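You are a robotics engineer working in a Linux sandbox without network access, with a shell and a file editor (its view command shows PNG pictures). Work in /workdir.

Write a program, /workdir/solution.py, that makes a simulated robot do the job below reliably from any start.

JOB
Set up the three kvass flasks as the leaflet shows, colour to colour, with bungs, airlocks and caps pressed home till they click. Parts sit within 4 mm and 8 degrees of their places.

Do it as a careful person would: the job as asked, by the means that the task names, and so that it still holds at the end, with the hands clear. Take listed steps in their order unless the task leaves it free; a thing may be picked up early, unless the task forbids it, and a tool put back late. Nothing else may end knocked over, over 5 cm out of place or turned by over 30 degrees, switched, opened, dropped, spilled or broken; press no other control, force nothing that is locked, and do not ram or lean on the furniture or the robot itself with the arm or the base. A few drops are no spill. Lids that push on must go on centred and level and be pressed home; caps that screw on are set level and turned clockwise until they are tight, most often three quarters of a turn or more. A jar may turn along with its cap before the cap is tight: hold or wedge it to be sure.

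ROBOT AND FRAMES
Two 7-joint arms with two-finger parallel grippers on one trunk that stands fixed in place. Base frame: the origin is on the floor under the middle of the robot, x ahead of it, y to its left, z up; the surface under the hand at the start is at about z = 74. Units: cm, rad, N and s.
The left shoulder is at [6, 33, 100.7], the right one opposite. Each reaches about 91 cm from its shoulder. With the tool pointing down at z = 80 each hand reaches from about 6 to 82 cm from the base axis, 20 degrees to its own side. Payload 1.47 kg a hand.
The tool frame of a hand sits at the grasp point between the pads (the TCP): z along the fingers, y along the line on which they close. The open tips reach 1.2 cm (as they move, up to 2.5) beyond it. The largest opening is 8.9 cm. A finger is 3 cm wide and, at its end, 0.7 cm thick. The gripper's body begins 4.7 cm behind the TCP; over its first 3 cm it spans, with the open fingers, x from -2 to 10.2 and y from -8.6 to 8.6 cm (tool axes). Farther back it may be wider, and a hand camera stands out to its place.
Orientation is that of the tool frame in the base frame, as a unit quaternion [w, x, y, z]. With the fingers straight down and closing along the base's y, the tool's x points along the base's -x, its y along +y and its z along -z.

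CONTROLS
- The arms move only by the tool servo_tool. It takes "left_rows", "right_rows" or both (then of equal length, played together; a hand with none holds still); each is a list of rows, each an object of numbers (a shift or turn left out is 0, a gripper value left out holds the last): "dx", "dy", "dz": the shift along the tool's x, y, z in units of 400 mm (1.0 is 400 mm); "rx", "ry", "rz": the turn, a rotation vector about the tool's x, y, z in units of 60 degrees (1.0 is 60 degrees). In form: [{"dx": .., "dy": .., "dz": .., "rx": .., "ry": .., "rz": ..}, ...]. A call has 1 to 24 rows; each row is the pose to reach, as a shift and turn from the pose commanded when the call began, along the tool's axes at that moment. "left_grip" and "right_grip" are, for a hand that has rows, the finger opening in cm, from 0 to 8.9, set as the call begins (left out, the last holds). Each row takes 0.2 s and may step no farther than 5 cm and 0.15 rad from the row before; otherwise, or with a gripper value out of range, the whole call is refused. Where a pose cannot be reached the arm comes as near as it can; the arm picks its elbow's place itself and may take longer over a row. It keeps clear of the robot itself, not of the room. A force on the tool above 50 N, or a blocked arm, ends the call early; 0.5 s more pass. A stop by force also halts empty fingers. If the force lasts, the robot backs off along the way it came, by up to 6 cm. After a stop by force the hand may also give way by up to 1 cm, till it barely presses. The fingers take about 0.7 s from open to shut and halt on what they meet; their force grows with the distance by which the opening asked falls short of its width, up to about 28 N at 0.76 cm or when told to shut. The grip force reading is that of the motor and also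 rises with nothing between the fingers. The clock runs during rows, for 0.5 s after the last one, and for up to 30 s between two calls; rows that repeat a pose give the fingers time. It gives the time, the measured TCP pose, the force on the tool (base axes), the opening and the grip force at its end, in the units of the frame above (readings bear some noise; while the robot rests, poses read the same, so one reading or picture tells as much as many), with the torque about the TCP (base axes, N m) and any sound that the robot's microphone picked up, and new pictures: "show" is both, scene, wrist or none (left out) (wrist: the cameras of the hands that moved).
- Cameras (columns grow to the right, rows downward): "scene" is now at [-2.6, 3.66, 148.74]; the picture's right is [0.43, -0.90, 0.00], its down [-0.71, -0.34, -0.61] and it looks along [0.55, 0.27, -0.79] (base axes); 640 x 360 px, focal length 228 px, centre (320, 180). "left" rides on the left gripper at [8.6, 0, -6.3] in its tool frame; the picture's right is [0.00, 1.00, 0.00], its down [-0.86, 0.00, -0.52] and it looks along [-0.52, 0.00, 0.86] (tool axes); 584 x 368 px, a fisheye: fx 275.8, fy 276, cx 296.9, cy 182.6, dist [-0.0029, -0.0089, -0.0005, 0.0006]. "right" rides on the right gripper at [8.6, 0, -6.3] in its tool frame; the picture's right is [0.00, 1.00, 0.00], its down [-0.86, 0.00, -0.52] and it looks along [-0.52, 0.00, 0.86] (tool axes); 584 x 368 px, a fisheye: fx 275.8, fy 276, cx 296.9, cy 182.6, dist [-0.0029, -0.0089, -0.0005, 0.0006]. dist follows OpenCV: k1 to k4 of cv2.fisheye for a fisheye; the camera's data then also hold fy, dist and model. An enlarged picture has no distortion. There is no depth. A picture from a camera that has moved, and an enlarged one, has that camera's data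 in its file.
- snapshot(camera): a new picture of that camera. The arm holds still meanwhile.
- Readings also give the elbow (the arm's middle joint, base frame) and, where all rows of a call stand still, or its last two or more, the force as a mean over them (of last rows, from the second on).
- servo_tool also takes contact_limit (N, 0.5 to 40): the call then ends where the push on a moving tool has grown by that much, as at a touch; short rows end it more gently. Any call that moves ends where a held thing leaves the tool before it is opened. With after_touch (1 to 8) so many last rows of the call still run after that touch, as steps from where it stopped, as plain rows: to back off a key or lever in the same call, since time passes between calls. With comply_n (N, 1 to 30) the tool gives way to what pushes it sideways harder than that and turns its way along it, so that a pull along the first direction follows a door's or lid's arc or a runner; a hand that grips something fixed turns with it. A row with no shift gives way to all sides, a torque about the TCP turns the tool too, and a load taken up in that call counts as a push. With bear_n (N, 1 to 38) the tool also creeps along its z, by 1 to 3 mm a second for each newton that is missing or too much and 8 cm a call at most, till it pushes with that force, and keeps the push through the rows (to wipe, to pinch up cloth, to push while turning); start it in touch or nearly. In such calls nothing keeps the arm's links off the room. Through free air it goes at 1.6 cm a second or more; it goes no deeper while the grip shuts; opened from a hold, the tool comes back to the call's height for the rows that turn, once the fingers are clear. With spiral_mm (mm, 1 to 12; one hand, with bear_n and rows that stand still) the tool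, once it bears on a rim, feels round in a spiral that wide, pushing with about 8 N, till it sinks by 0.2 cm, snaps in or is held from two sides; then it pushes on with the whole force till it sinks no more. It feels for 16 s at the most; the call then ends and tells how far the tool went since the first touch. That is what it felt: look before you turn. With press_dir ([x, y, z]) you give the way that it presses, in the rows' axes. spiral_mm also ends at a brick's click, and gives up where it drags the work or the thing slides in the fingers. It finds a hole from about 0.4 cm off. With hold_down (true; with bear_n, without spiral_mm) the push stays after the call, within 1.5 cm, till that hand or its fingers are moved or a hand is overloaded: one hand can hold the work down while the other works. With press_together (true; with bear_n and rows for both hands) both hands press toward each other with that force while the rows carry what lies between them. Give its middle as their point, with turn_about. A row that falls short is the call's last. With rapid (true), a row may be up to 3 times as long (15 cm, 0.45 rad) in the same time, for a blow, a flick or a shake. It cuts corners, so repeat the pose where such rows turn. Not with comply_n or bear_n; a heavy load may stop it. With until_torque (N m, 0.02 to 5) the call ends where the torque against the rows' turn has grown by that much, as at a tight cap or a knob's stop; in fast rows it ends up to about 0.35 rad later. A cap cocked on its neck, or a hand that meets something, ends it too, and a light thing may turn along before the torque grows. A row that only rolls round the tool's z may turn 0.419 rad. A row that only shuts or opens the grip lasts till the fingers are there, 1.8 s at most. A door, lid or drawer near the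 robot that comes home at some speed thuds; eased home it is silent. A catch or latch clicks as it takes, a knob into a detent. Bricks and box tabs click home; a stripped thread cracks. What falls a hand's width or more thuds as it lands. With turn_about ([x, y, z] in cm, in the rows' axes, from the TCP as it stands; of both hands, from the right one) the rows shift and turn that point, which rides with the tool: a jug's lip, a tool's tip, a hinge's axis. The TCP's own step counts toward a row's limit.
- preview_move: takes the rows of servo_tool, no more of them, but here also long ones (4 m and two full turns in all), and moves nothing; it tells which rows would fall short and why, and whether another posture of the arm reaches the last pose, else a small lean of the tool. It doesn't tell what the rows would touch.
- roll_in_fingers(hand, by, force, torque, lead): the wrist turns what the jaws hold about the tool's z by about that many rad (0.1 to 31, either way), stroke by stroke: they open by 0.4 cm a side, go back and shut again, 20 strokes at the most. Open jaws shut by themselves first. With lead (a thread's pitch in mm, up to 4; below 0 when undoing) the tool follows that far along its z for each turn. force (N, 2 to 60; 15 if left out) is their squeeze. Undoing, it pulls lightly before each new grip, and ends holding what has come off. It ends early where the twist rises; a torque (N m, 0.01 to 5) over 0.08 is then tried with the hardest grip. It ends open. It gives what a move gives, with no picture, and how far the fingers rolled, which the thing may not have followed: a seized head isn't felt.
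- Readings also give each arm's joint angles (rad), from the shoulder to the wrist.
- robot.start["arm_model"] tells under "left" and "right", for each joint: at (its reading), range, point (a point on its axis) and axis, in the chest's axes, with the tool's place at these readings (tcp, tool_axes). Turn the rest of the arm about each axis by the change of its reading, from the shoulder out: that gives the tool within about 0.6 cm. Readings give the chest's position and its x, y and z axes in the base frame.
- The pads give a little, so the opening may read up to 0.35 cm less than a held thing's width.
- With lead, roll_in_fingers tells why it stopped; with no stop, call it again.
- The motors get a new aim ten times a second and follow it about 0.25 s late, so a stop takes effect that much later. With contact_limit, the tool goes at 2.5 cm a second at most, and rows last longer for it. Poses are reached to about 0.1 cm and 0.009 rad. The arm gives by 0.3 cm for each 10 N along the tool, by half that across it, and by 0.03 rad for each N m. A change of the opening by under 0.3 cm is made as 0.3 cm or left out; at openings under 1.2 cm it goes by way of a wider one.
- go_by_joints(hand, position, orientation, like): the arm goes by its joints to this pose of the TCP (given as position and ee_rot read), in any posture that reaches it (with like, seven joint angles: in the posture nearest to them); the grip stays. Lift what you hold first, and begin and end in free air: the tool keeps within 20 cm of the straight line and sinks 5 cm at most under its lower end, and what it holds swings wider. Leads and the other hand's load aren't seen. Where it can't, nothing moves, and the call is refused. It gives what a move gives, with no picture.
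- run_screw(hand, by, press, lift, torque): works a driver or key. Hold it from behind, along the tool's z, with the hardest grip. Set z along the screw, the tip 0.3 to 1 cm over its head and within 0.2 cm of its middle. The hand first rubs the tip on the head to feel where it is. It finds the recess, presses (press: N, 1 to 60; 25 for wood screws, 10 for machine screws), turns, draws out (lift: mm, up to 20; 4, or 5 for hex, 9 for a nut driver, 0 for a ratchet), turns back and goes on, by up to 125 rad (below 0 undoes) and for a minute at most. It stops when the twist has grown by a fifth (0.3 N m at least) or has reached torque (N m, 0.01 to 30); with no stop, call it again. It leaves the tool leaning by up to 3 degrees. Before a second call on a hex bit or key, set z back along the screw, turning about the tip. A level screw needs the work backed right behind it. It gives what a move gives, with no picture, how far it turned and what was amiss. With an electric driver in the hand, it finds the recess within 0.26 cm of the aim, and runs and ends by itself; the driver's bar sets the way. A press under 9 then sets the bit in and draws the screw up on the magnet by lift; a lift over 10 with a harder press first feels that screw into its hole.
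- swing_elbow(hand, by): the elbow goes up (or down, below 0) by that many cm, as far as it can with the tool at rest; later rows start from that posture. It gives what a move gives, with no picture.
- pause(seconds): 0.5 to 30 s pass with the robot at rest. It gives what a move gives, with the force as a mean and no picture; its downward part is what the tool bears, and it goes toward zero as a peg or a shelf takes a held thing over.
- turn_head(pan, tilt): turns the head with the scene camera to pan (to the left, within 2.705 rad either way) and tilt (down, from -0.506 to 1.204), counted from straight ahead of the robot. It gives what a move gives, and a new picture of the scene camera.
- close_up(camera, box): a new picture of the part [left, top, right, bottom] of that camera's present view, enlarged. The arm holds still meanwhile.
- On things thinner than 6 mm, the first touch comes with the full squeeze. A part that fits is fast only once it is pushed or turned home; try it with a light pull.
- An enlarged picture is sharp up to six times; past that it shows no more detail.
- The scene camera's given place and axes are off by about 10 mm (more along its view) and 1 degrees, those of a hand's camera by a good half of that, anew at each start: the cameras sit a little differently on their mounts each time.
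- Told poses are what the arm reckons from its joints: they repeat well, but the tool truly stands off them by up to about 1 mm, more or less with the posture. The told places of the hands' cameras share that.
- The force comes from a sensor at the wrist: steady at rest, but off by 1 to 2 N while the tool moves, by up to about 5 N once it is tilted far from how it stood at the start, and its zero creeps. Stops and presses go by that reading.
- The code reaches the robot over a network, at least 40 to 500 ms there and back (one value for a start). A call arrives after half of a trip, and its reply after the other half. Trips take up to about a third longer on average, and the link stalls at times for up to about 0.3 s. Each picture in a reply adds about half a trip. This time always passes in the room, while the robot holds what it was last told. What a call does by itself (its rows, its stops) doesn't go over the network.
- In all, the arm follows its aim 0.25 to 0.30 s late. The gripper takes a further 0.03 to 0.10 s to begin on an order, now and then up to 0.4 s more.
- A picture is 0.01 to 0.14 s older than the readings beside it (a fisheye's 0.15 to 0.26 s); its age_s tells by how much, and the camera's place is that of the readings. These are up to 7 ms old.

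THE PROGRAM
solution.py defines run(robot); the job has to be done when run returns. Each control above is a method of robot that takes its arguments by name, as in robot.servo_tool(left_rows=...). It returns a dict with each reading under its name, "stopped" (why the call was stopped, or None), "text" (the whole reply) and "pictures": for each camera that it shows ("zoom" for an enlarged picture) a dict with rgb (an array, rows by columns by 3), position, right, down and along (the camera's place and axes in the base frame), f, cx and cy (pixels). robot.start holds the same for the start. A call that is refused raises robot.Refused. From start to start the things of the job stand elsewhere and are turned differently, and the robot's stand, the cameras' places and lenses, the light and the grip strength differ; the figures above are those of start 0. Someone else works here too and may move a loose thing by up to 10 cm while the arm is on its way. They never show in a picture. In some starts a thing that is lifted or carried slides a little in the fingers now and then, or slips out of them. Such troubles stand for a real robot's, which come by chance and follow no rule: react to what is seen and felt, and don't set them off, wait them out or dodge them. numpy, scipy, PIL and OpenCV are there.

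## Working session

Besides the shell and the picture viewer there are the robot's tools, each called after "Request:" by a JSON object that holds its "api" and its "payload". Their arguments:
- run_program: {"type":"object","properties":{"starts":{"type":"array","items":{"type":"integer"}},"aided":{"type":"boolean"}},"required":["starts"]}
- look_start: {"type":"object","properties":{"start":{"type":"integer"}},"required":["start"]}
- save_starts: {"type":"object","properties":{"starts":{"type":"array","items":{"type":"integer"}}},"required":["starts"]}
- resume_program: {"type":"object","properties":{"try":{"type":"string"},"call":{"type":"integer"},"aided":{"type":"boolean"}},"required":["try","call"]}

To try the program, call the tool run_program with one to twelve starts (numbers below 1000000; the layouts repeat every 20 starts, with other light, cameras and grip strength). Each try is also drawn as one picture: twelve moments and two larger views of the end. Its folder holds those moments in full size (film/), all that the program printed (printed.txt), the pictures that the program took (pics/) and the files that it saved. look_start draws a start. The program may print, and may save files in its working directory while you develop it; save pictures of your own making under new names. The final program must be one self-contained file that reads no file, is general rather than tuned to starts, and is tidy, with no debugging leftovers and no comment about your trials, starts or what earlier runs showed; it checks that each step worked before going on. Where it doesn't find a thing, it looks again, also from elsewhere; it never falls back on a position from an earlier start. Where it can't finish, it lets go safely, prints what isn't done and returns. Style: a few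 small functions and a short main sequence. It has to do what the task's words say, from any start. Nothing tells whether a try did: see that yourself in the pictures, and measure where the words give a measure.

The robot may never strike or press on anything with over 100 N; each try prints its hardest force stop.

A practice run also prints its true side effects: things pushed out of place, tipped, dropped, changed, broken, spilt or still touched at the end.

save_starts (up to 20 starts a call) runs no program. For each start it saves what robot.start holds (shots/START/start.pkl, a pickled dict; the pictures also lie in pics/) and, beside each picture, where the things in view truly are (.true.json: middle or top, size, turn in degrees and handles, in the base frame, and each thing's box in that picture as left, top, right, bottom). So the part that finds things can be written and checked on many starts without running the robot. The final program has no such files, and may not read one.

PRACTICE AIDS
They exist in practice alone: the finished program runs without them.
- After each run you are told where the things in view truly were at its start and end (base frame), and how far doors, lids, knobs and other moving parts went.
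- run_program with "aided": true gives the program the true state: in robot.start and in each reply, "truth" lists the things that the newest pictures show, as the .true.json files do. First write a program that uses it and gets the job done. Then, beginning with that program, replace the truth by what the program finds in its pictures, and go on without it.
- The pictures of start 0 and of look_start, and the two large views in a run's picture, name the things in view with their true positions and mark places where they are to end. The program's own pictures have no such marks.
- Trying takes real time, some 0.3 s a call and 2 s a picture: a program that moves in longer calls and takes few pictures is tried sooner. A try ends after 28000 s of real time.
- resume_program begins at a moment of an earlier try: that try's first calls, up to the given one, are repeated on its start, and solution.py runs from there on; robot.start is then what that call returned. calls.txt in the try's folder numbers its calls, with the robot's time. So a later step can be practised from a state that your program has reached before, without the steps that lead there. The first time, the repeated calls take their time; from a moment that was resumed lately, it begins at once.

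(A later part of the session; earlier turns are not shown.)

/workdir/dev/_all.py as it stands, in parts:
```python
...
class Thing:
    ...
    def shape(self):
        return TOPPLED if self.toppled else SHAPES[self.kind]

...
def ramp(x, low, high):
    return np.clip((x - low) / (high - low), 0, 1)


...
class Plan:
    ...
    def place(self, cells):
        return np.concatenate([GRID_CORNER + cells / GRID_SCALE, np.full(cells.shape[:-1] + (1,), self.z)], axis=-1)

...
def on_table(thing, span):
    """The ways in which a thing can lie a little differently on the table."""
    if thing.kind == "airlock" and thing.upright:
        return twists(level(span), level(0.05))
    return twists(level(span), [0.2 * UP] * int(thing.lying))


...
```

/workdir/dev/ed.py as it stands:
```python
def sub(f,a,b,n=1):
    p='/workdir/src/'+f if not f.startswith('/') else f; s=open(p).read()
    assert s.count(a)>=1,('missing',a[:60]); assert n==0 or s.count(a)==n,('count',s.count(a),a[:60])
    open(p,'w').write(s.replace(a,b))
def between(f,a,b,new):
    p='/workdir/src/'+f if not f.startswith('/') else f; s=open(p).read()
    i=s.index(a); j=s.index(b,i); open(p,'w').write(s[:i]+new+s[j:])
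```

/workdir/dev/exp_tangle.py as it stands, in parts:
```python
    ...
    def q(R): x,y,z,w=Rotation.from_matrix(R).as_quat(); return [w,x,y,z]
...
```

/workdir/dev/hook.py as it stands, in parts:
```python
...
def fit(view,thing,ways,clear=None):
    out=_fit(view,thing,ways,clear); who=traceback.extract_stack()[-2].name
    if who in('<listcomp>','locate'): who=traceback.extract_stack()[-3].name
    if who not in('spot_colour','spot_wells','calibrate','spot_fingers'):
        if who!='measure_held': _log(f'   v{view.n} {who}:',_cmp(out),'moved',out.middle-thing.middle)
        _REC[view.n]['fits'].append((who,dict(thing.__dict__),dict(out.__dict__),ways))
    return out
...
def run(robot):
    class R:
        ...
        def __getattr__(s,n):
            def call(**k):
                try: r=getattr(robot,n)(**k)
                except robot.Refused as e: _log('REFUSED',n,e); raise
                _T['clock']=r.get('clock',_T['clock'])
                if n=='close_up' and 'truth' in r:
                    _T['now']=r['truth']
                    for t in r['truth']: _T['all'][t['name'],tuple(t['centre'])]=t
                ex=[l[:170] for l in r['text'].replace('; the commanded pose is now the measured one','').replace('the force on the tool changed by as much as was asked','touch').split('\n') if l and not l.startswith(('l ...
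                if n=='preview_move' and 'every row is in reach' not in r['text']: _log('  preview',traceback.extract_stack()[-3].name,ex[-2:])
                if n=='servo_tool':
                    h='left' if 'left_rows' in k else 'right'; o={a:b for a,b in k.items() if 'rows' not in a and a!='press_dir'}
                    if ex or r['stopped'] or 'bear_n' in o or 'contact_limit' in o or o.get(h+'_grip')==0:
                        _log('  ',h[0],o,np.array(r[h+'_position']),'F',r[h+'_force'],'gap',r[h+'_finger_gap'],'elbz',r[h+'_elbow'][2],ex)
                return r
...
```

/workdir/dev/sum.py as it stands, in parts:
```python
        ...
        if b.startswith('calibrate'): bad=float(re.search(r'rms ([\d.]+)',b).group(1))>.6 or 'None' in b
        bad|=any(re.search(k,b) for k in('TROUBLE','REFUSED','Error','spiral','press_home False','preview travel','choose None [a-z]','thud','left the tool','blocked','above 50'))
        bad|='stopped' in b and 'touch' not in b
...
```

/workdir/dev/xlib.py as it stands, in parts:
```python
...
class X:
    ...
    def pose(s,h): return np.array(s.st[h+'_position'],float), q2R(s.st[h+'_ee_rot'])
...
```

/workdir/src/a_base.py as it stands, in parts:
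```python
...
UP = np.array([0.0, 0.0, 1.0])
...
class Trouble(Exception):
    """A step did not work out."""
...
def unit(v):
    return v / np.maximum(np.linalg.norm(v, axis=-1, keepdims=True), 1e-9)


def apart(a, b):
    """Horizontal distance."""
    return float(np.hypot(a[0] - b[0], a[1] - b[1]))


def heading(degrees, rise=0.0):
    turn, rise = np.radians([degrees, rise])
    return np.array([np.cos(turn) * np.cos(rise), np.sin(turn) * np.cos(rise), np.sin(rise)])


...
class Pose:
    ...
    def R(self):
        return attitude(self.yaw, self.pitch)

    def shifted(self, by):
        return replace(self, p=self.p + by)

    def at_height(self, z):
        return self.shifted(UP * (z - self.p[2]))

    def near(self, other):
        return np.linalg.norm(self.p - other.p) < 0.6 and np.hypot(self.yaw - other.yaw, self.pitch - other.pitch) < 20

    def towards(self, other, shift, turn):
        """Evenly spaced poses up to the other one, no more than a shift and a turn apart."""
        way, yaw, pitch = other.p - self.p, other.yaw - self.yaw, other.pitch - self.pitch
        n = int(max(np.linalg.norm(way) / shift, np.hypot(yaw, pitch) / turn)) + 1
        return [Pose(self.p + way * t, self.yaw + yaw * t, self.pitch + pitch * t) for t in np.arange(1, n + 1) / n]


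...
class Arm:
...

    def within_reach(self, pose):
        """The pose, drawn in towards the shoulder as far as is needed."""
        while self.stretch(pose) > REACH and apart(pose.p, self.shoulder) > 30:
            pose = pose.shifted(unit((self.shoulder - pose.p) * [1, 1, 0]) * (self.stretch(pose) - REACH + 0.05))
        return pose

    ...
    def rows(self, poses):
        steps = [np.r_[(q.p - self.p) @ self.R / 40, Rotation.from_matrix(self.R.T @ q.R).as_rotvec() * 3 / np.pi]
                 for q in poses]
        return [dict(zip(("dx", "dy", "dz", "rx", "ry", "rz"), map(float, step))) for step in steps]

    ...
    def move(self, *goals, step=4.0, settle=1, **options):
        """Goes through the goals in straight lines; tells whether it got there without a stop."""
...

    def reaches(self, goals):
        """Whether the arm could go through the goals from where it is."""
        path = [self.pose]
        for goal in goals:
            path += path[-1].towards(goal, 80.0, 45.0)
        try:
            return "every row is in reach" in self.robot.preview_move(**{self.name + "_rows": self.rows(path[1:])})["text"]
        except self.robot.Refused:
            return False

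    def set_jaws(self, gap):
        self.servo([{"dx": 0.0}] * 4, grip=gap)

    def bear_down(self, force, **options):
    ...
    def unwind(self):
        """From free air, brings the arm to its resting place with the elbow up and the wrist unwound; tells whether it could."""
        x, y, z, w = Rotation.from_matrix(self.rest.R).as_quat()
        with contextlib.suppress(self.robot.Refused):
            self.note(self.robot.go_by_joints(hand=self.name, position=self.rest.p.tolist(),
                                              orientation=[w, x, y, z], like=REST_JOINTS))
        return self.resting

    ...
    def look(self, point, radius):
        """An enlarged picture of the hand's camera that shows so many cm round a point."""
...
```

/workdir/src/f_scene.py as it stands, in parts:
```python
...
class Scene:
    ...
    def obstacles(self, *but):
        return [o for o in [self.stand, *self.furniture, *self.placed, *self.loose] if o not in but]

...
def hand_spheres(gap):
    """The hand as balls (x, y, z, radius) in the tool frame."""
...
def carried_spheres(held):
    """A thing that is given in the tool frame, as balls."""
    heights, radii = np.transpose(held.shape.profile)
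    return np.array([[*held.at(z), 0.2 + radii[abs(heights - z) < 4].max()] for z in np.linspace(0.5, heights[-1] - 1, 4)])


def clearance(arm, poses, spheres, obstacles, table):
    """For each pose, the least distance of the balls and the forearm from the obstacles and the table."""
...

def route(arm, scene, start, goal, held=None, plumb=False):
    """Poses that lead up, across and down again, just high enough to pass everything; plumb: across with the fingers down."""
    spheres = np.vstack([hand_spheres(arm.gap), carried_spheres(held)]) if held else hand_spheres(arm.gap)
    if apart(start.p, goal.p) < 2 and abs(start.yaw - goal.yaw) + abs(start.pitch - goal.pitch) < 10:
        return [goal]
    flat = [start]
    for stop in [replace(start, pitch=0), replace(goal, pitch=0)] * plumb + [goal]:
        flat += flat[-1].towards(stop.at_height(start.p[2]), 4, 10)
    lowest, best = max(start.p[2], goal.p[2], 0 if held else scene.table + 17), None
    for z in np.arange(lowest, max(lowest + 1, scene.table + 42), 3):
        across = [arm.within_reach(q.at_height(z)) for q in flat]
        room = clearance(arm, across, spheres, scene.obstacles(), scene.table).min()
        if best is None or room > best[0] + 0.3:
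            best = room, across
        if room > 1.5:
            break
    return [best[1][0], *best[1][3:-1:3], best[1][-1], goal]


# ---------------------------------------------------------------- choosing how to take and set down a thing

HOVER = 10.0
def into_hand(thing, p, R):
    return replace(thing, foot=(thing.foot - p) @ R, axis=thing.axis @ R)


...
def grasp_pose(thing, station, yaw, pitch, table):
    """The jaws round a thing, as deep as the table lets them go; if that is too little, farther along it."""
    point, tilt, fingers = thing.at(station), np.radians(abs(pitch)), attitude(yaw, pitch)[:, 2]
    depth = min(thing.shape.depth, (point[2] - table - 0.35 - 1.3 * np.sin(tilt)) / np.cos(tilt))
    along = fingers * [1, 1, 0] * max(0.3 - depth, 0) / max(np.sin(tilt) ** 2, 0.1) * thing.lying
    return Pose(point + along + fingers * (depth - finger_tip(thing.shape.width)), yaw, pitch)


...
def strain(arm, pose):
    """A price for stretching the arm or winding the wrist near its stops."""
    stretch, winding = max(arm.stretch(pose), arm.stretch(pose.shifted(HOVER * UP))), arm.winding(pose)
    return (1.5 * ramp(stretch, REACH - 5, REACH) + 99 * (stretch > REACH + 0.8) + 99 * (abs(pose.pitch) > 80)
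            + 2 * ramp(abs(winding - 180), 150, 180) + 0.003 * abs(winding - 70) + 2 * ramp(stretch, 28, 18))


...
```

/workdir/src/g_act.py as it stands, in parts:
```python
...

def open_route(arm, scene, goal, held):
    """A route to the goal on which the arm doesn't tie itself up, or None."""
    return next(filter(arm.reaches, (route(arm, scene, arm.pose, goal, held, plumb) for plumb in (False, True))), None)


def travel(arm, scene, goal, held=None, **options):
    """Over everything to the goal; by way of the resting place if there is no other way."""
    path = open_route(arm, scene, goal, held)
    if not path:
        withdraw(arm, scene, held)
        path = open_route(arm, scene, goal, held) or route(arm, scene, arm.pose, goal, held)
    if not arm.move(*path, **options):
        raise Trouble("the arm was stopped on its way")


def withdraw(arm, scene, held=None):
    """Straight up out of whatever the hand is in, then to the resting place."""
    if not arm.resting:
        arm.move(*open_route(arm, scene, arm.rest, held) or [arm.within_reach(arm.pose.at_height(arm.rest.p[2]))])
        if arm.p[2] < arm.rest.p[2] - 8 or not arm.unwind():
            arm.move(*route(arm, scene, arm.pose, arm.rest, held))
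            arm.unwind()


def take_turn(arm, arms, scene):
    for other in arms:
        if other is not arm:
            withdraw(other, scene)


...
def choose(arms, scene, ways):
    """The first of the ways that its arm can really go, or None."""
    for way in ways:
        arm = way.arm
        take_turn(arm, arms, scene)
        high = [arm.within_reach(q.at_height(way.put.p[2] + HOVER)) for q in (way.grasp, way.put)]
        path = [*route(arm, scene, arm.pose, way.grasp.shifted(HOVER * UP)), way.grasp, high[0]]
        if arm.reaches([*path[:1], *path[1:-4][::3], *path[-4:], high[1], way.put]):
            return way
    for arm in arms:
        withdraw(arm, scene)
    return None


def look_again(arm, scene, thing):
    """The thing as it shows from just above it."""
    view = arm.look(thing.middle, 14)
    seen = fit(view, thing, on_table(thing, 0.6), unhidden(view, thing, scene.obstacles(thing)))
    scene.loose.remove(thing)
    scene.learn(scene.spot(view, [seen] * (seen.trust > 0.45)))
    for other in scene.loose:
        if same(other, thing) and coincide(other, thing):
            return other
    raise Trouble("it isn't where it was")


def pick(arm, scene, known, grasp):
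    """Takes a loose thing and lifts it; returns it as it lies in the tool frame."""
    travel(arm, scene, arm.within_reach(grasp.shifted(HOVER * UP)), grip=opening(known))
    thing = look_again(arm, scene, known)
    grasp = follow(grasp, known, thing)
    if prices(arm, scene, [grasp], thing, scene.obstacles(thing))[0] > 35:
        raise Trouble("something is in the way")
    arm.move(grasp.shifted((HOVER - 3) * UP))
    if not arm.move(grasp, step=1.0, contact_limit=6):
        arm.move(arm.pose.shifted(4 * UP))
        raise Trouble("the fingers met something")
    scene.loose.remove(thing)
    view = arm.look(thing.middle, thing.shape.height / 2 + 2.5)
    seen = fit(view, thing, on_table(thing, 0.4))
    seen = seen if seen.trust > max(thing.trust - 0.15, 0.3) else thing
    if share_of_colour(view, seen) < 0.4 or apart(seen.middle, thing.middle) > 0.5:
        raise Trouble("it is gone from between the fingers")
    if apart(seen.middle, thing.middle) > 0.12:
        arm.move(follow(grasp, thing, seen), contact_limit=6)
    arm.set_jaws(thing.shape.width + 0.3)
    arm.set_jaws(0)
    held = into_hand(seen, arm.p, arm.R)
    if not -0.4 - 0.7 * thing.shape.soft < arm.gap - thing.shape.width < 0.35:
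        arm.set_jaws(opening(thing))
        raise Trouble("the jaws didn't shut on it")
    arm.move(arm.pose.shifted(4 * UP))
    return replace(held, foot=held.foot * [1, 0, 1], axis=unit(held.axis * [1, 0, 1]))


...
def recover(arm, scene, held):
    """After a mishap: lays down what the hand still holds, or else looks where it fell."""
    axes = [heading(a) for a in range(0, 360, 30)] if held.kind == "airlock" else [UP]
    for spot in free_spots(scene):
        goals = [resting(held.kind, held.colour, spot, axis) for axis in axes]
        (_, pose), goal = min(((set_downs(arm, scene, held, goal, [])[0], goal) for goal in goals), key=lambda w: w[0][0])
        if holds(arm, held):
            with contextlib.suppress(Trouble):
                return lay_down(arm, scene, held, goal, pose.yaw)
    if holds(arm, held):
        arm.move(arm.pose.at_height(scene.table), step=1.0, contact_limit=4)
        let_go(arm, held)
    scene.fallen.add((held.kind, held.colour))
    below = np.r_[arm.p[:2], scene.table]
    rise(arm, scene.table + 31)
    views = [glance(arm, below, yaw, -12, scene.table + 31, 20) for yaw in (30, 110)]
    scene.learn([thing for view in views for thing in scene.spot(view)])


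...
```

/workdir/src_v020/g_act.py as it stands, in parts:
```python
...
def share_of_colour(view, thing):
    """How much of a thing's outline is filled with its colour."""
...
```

```bash
cd /workdir/dev && python3 - <<'E'
from ed import *
between('f_scene.py','def route(','# ---------------------------------------------------------------- choosing','''def bends(poses):
    """Of a row of poses, the first, the last and those at which it bends."""
    ways = unit(np.diff([[*q.p, q.yaw / 3, q.pitch / 3] for q in poses], axis=0))
    return [poses[0], *itertools.compress(poses[1:], np.linalg.norm(np.diff(ways, axis=0), axis=1) > 0.08), poses[-1]]


def route(arm, scene, start, goal, held=None, other_way=False):
    """Poses that lead up, across and down again, just high enough to pass everything.

    A hand that slants far is turned with its fingers straight down, so that the wrist doesn't flip over.
    """
    spheres = np.vstack([hand_spheres(arm.gap), carried_spheres(held)]) if held else hand_spheres(arm.gap)
    if apart(start.p, goal.p) < 2 and abs(start.yaw - goal.yaw) + abs(start.pitch - goal.pitch) < 10:
        return [goal]
    plumb = (max(abs(start.pitch), abs(goal.pitch)) > 35 and abs(start.yaw - goal.yaw) > 40) != other_way
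    flat = [start]
    for stop in [replace(start, pitch=0), replace(goal, pitch=0)] * int(plumb) + [goal]:
        flat += flat[-1].towards(stop.at_height(start.p[2]), 5, 15)
    lowest, best = max(start.p[2], goal.p[2], 0 if held else scene.table + 17), None
    for z in np.arange(lowest, max(lowest + 1, scene.table + 42), 3):
        across = [arm.within_reach(q.at_height(z)) for q in flat]
        room = clearance(arm, across, spheres, scene.obstacles(), scene.table).min()
        if best is None or room > best[0] + 0.3:
            best = room, across
        if room > 1.5:
            break
    return [*bends(best[1]), goal]


''')
between('g_act.py','def open_route(','def take_turn(','''def open_route(arm, scene, goal, held):
    """A route to the goal on which the arm doesn't tie itself up, or None."""
    return next(filter(arm.reaches, (route(arm, scene, arm.pose, goal, held, other) for other in (False, True))), None)


def travel(arm, scene, goal, held=None, **options):
    """Over everything to the goal; by way of the resting place if there is no other way."""
    path = open_route(arm, scene, goal, held)
    if not path:
        withdraw(arm, scene, held)
        path = open_route(arm, scene, goal, held)
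    if not (path and arm.move(*path, **options)):
        raise Trouble("the arm can't get there")


def withdraw(arm, scene, held=None):
    """Straight up out of whatever the hand is in, then to the resting place."""
    if not arm.resting:
        arm.move(*open_route(arm, scene, arm.rest, held) or [arm.within_reach(arm.pose.at_height(arm.rest.p[2]))])
        if not (arm.p[2] > arm.rest.p[2] - 8 and arm.unwind()) and not held:
            arm.move(*route(arm, scene, arm.pose, arm.rest))
            arm.unwind()


''')
between('g_act.py','        high = [arm.within_reach(q.at_height(way.put','            return way','''        held = into_hand(way.thing, way.grasp.p, way.grasp.R)
        there = route(arm, scene, arm.pose, arm.within_reach(way.grasp.shifted(HOVER * UP)))
        onward = route(arm, scene, way.grasp.shifted(4 * UP), arm.within_reach(way.put.shifted(HOVER * UP)), held)
        if arm.reaches([*there, way.grasp, *onward, way.put]):
''')
between('a_base.py','    def reaches(self','    def set_jaws','''    def reaches(self, goals):
        """Whether the arm could go through the goals from where it is."""
        path = [self.pose]
        for goal in goals:
            path += [] if goal.near(path[-1], 0.1) else path[-1].towards(goal, 80.0, 70.0)
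        while len(path) > 25:
            del path[1 + int(np.argmin([np.linalg.norm(a.p - b.p) + abs(a.yaw - b.yaw) for a, b in zip(path, path[2:])]))]
        try:
            return "every row is in reach" in self.robot.preview_move(**{self.name + "_rows": self.rows(path[1:] or path)})["text"]
        except self.robot.Refused:
            return False

''')
between('a_base.py','    def near(self','    def towards','''    def near(self, other, scale=1.0):
        turn = np.hypot(self.yaw - other.yaw, self.pitch - other.pitch)
        return np.linalg.norm(self.p - other.p) < 0.6 * scale and turn < 20 * scale

''')
sub('a_base.py','''    def within_reach(self''','''    def straightness(self, pose):
        """From 0 to 1: how nearly the fingers are in line with the forearm, or beyond it, where the wrist may flip over."""
        fingers = pose.R[:, 2]
        arm = pose.p - 24.7 * fingers - self.shoulder
        out, length = unit(arm * [1, 1, 0]), max(np.linalg.norm(arm) - 5, 8)
        slope = np.arccos(min((350 + length ** 2) / (70.2 * length), 1)) + 0.22 - np.arctan2(arm[2], arm @ out)
        return ramp(np.arctan2(-fingers[2], fingers @ out) - slope, 0.2, -0.2) * ramp(abs(np.cross(out, fingers)[2]), 0.65, 0.3)

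    def within_reach(self''')
sub('f_scene.py','''    """A price for stretching the arm or winding the wrist near its stops."""''','''    """A price for stretching the arm, straightening the wrist or winding it near its stops."""''')
sub('f_scene.py','''+ 0.003 * abs(winding - 70) + 2 * ramp(stretch, 28, 18))''','''+ 0.003 * abs(winding - 70) + 2 * ramp(stretch, 28, 18)
            + 2.5 * arm.straightness(pose))''')
sub('f_scene.py',''' / max(np.sin(tilt) ** 2, 0.1) * thing.lying''',''' / max(np.sin(tilt) ** 2, 0.1)''')
sub('f_scene.py','''if that is too little, farther along it."""''','''if that is too little, they reach on past it."""''')
sub('g_act.py','''    scene.fallen.add((held.kind, held.colour))
    below''','''    below''')
sub('g_act.py','''    axes = [heading(a) for a in range(0, 360, 30)] if held.kind''','''    scene.fallen.add((held.kind, held.colour))
    axes = [heading(a) for a in range(0, 360, 30)] if held.kind''')
between('g_act.py','    scene.loose.remove(thing)\n    view = arm.look(thing.middle, thing.shape.height / 2 + 2.5)','    if share_of_colour(view, seen) < 0.4 or apart','''    view = arm.look(thing.middle, thing.shape.height / 2 + 2.5)
    seen = fit(view, thing, on_table(thing, 0.4))
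    seen = seen if seen.trust > max(thing.trust - 0.15, 0.3) else thing
    thing.trust = 0.0
''')
sub('g_act.py','''    arm.move(arm.pose.shifted(4 * UP))
    return replace(held''','''    scene.loose.remove(thing)
    arm.move(arm.pose.shifted(4 * UP))
    return replace(held''')
E
sed -i 's/-3\].name,ex\[-2:\])/-3].name,[e[:130] for e in ex[-1:]])/' hook.py; sed -i "s/'preview travel'/'preview open_route','leant'/" sum.py
cd ..; dev/mk.sh; cd dev; time python3 t8.py
```

```text
1504 dev/_all.py
unused: []
 0 0s 1 1 1 1 1 1 1 1 1 1 1 1 1 1 1
 1 0s 1 1 1 1 1 1 2 1 1 1 1 1 1 1 1
 2 0s 1 1 1 1 1 1 1 1 1 1 1 1 1 1 1
 3 0s 1 1 1 1 2 1 1 1 2 1 1 1 1 1 3
 4 0s 1 1 1 1 1 1 1 2 3 1 1 1 1 1 1
 5 0s 1 1 1 1 1 1 1 2 1 1 1 1 1 1 1
 6 0s 1 1 1 1 1 1 2 2 1 1 1 1 1 1 1
 7 0s 1 1 1 1 1 1 1 1 1 1 1 1 1 1 1
 8 0s 1 1 1 1 1 1 1 4 3 1 1 2 2 1 1
 9 0s 1 2 1 1 1 1 2 1 5d 1 1 1 1 1 1
10 0s 1 1 1 2 1 1 3 1 1 1 2 3 1 3 1
11 0s 1 1 1 2 1 1 5d 1 1 1 1 1 1 1 1
12 0s 1 1 1 1 1 1 2 1 1 1 1 2 1 1 1
13 12s [out blue airlock [70.5 -1.9] 9 r] 1 1 1 1 1 1 6d 1 1 1 1 1 1 2 1
14 0s 1 1 1 1 1 1 1 1 1 1 1 1 1 1 1
15 13s [out blue airlock [69.7  1.4] 6 r] 1 1 1 2 1 1 4 2 1 1 2 3 1 1 1
16 0s 1 1 1 1 1 1 2 1 1 1 1 1 1 1 1
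17 13s [out blue airlock [66.8 -5.3] 7 r] 1 1 1 1 1 1 1 5d 1 1 1 1 1 1 1
18 0s 1 1 1 3 1 1 1 1 3 1 1 1 1 1 1
19 10s [out yellow airlock [73.6  3.9] 5 r] 1 1 1 2 1 1 4d 1 2 1 1 2 2 1 1
real	2m35.908s
user	5m4.955s
sys	0m0.079s
```

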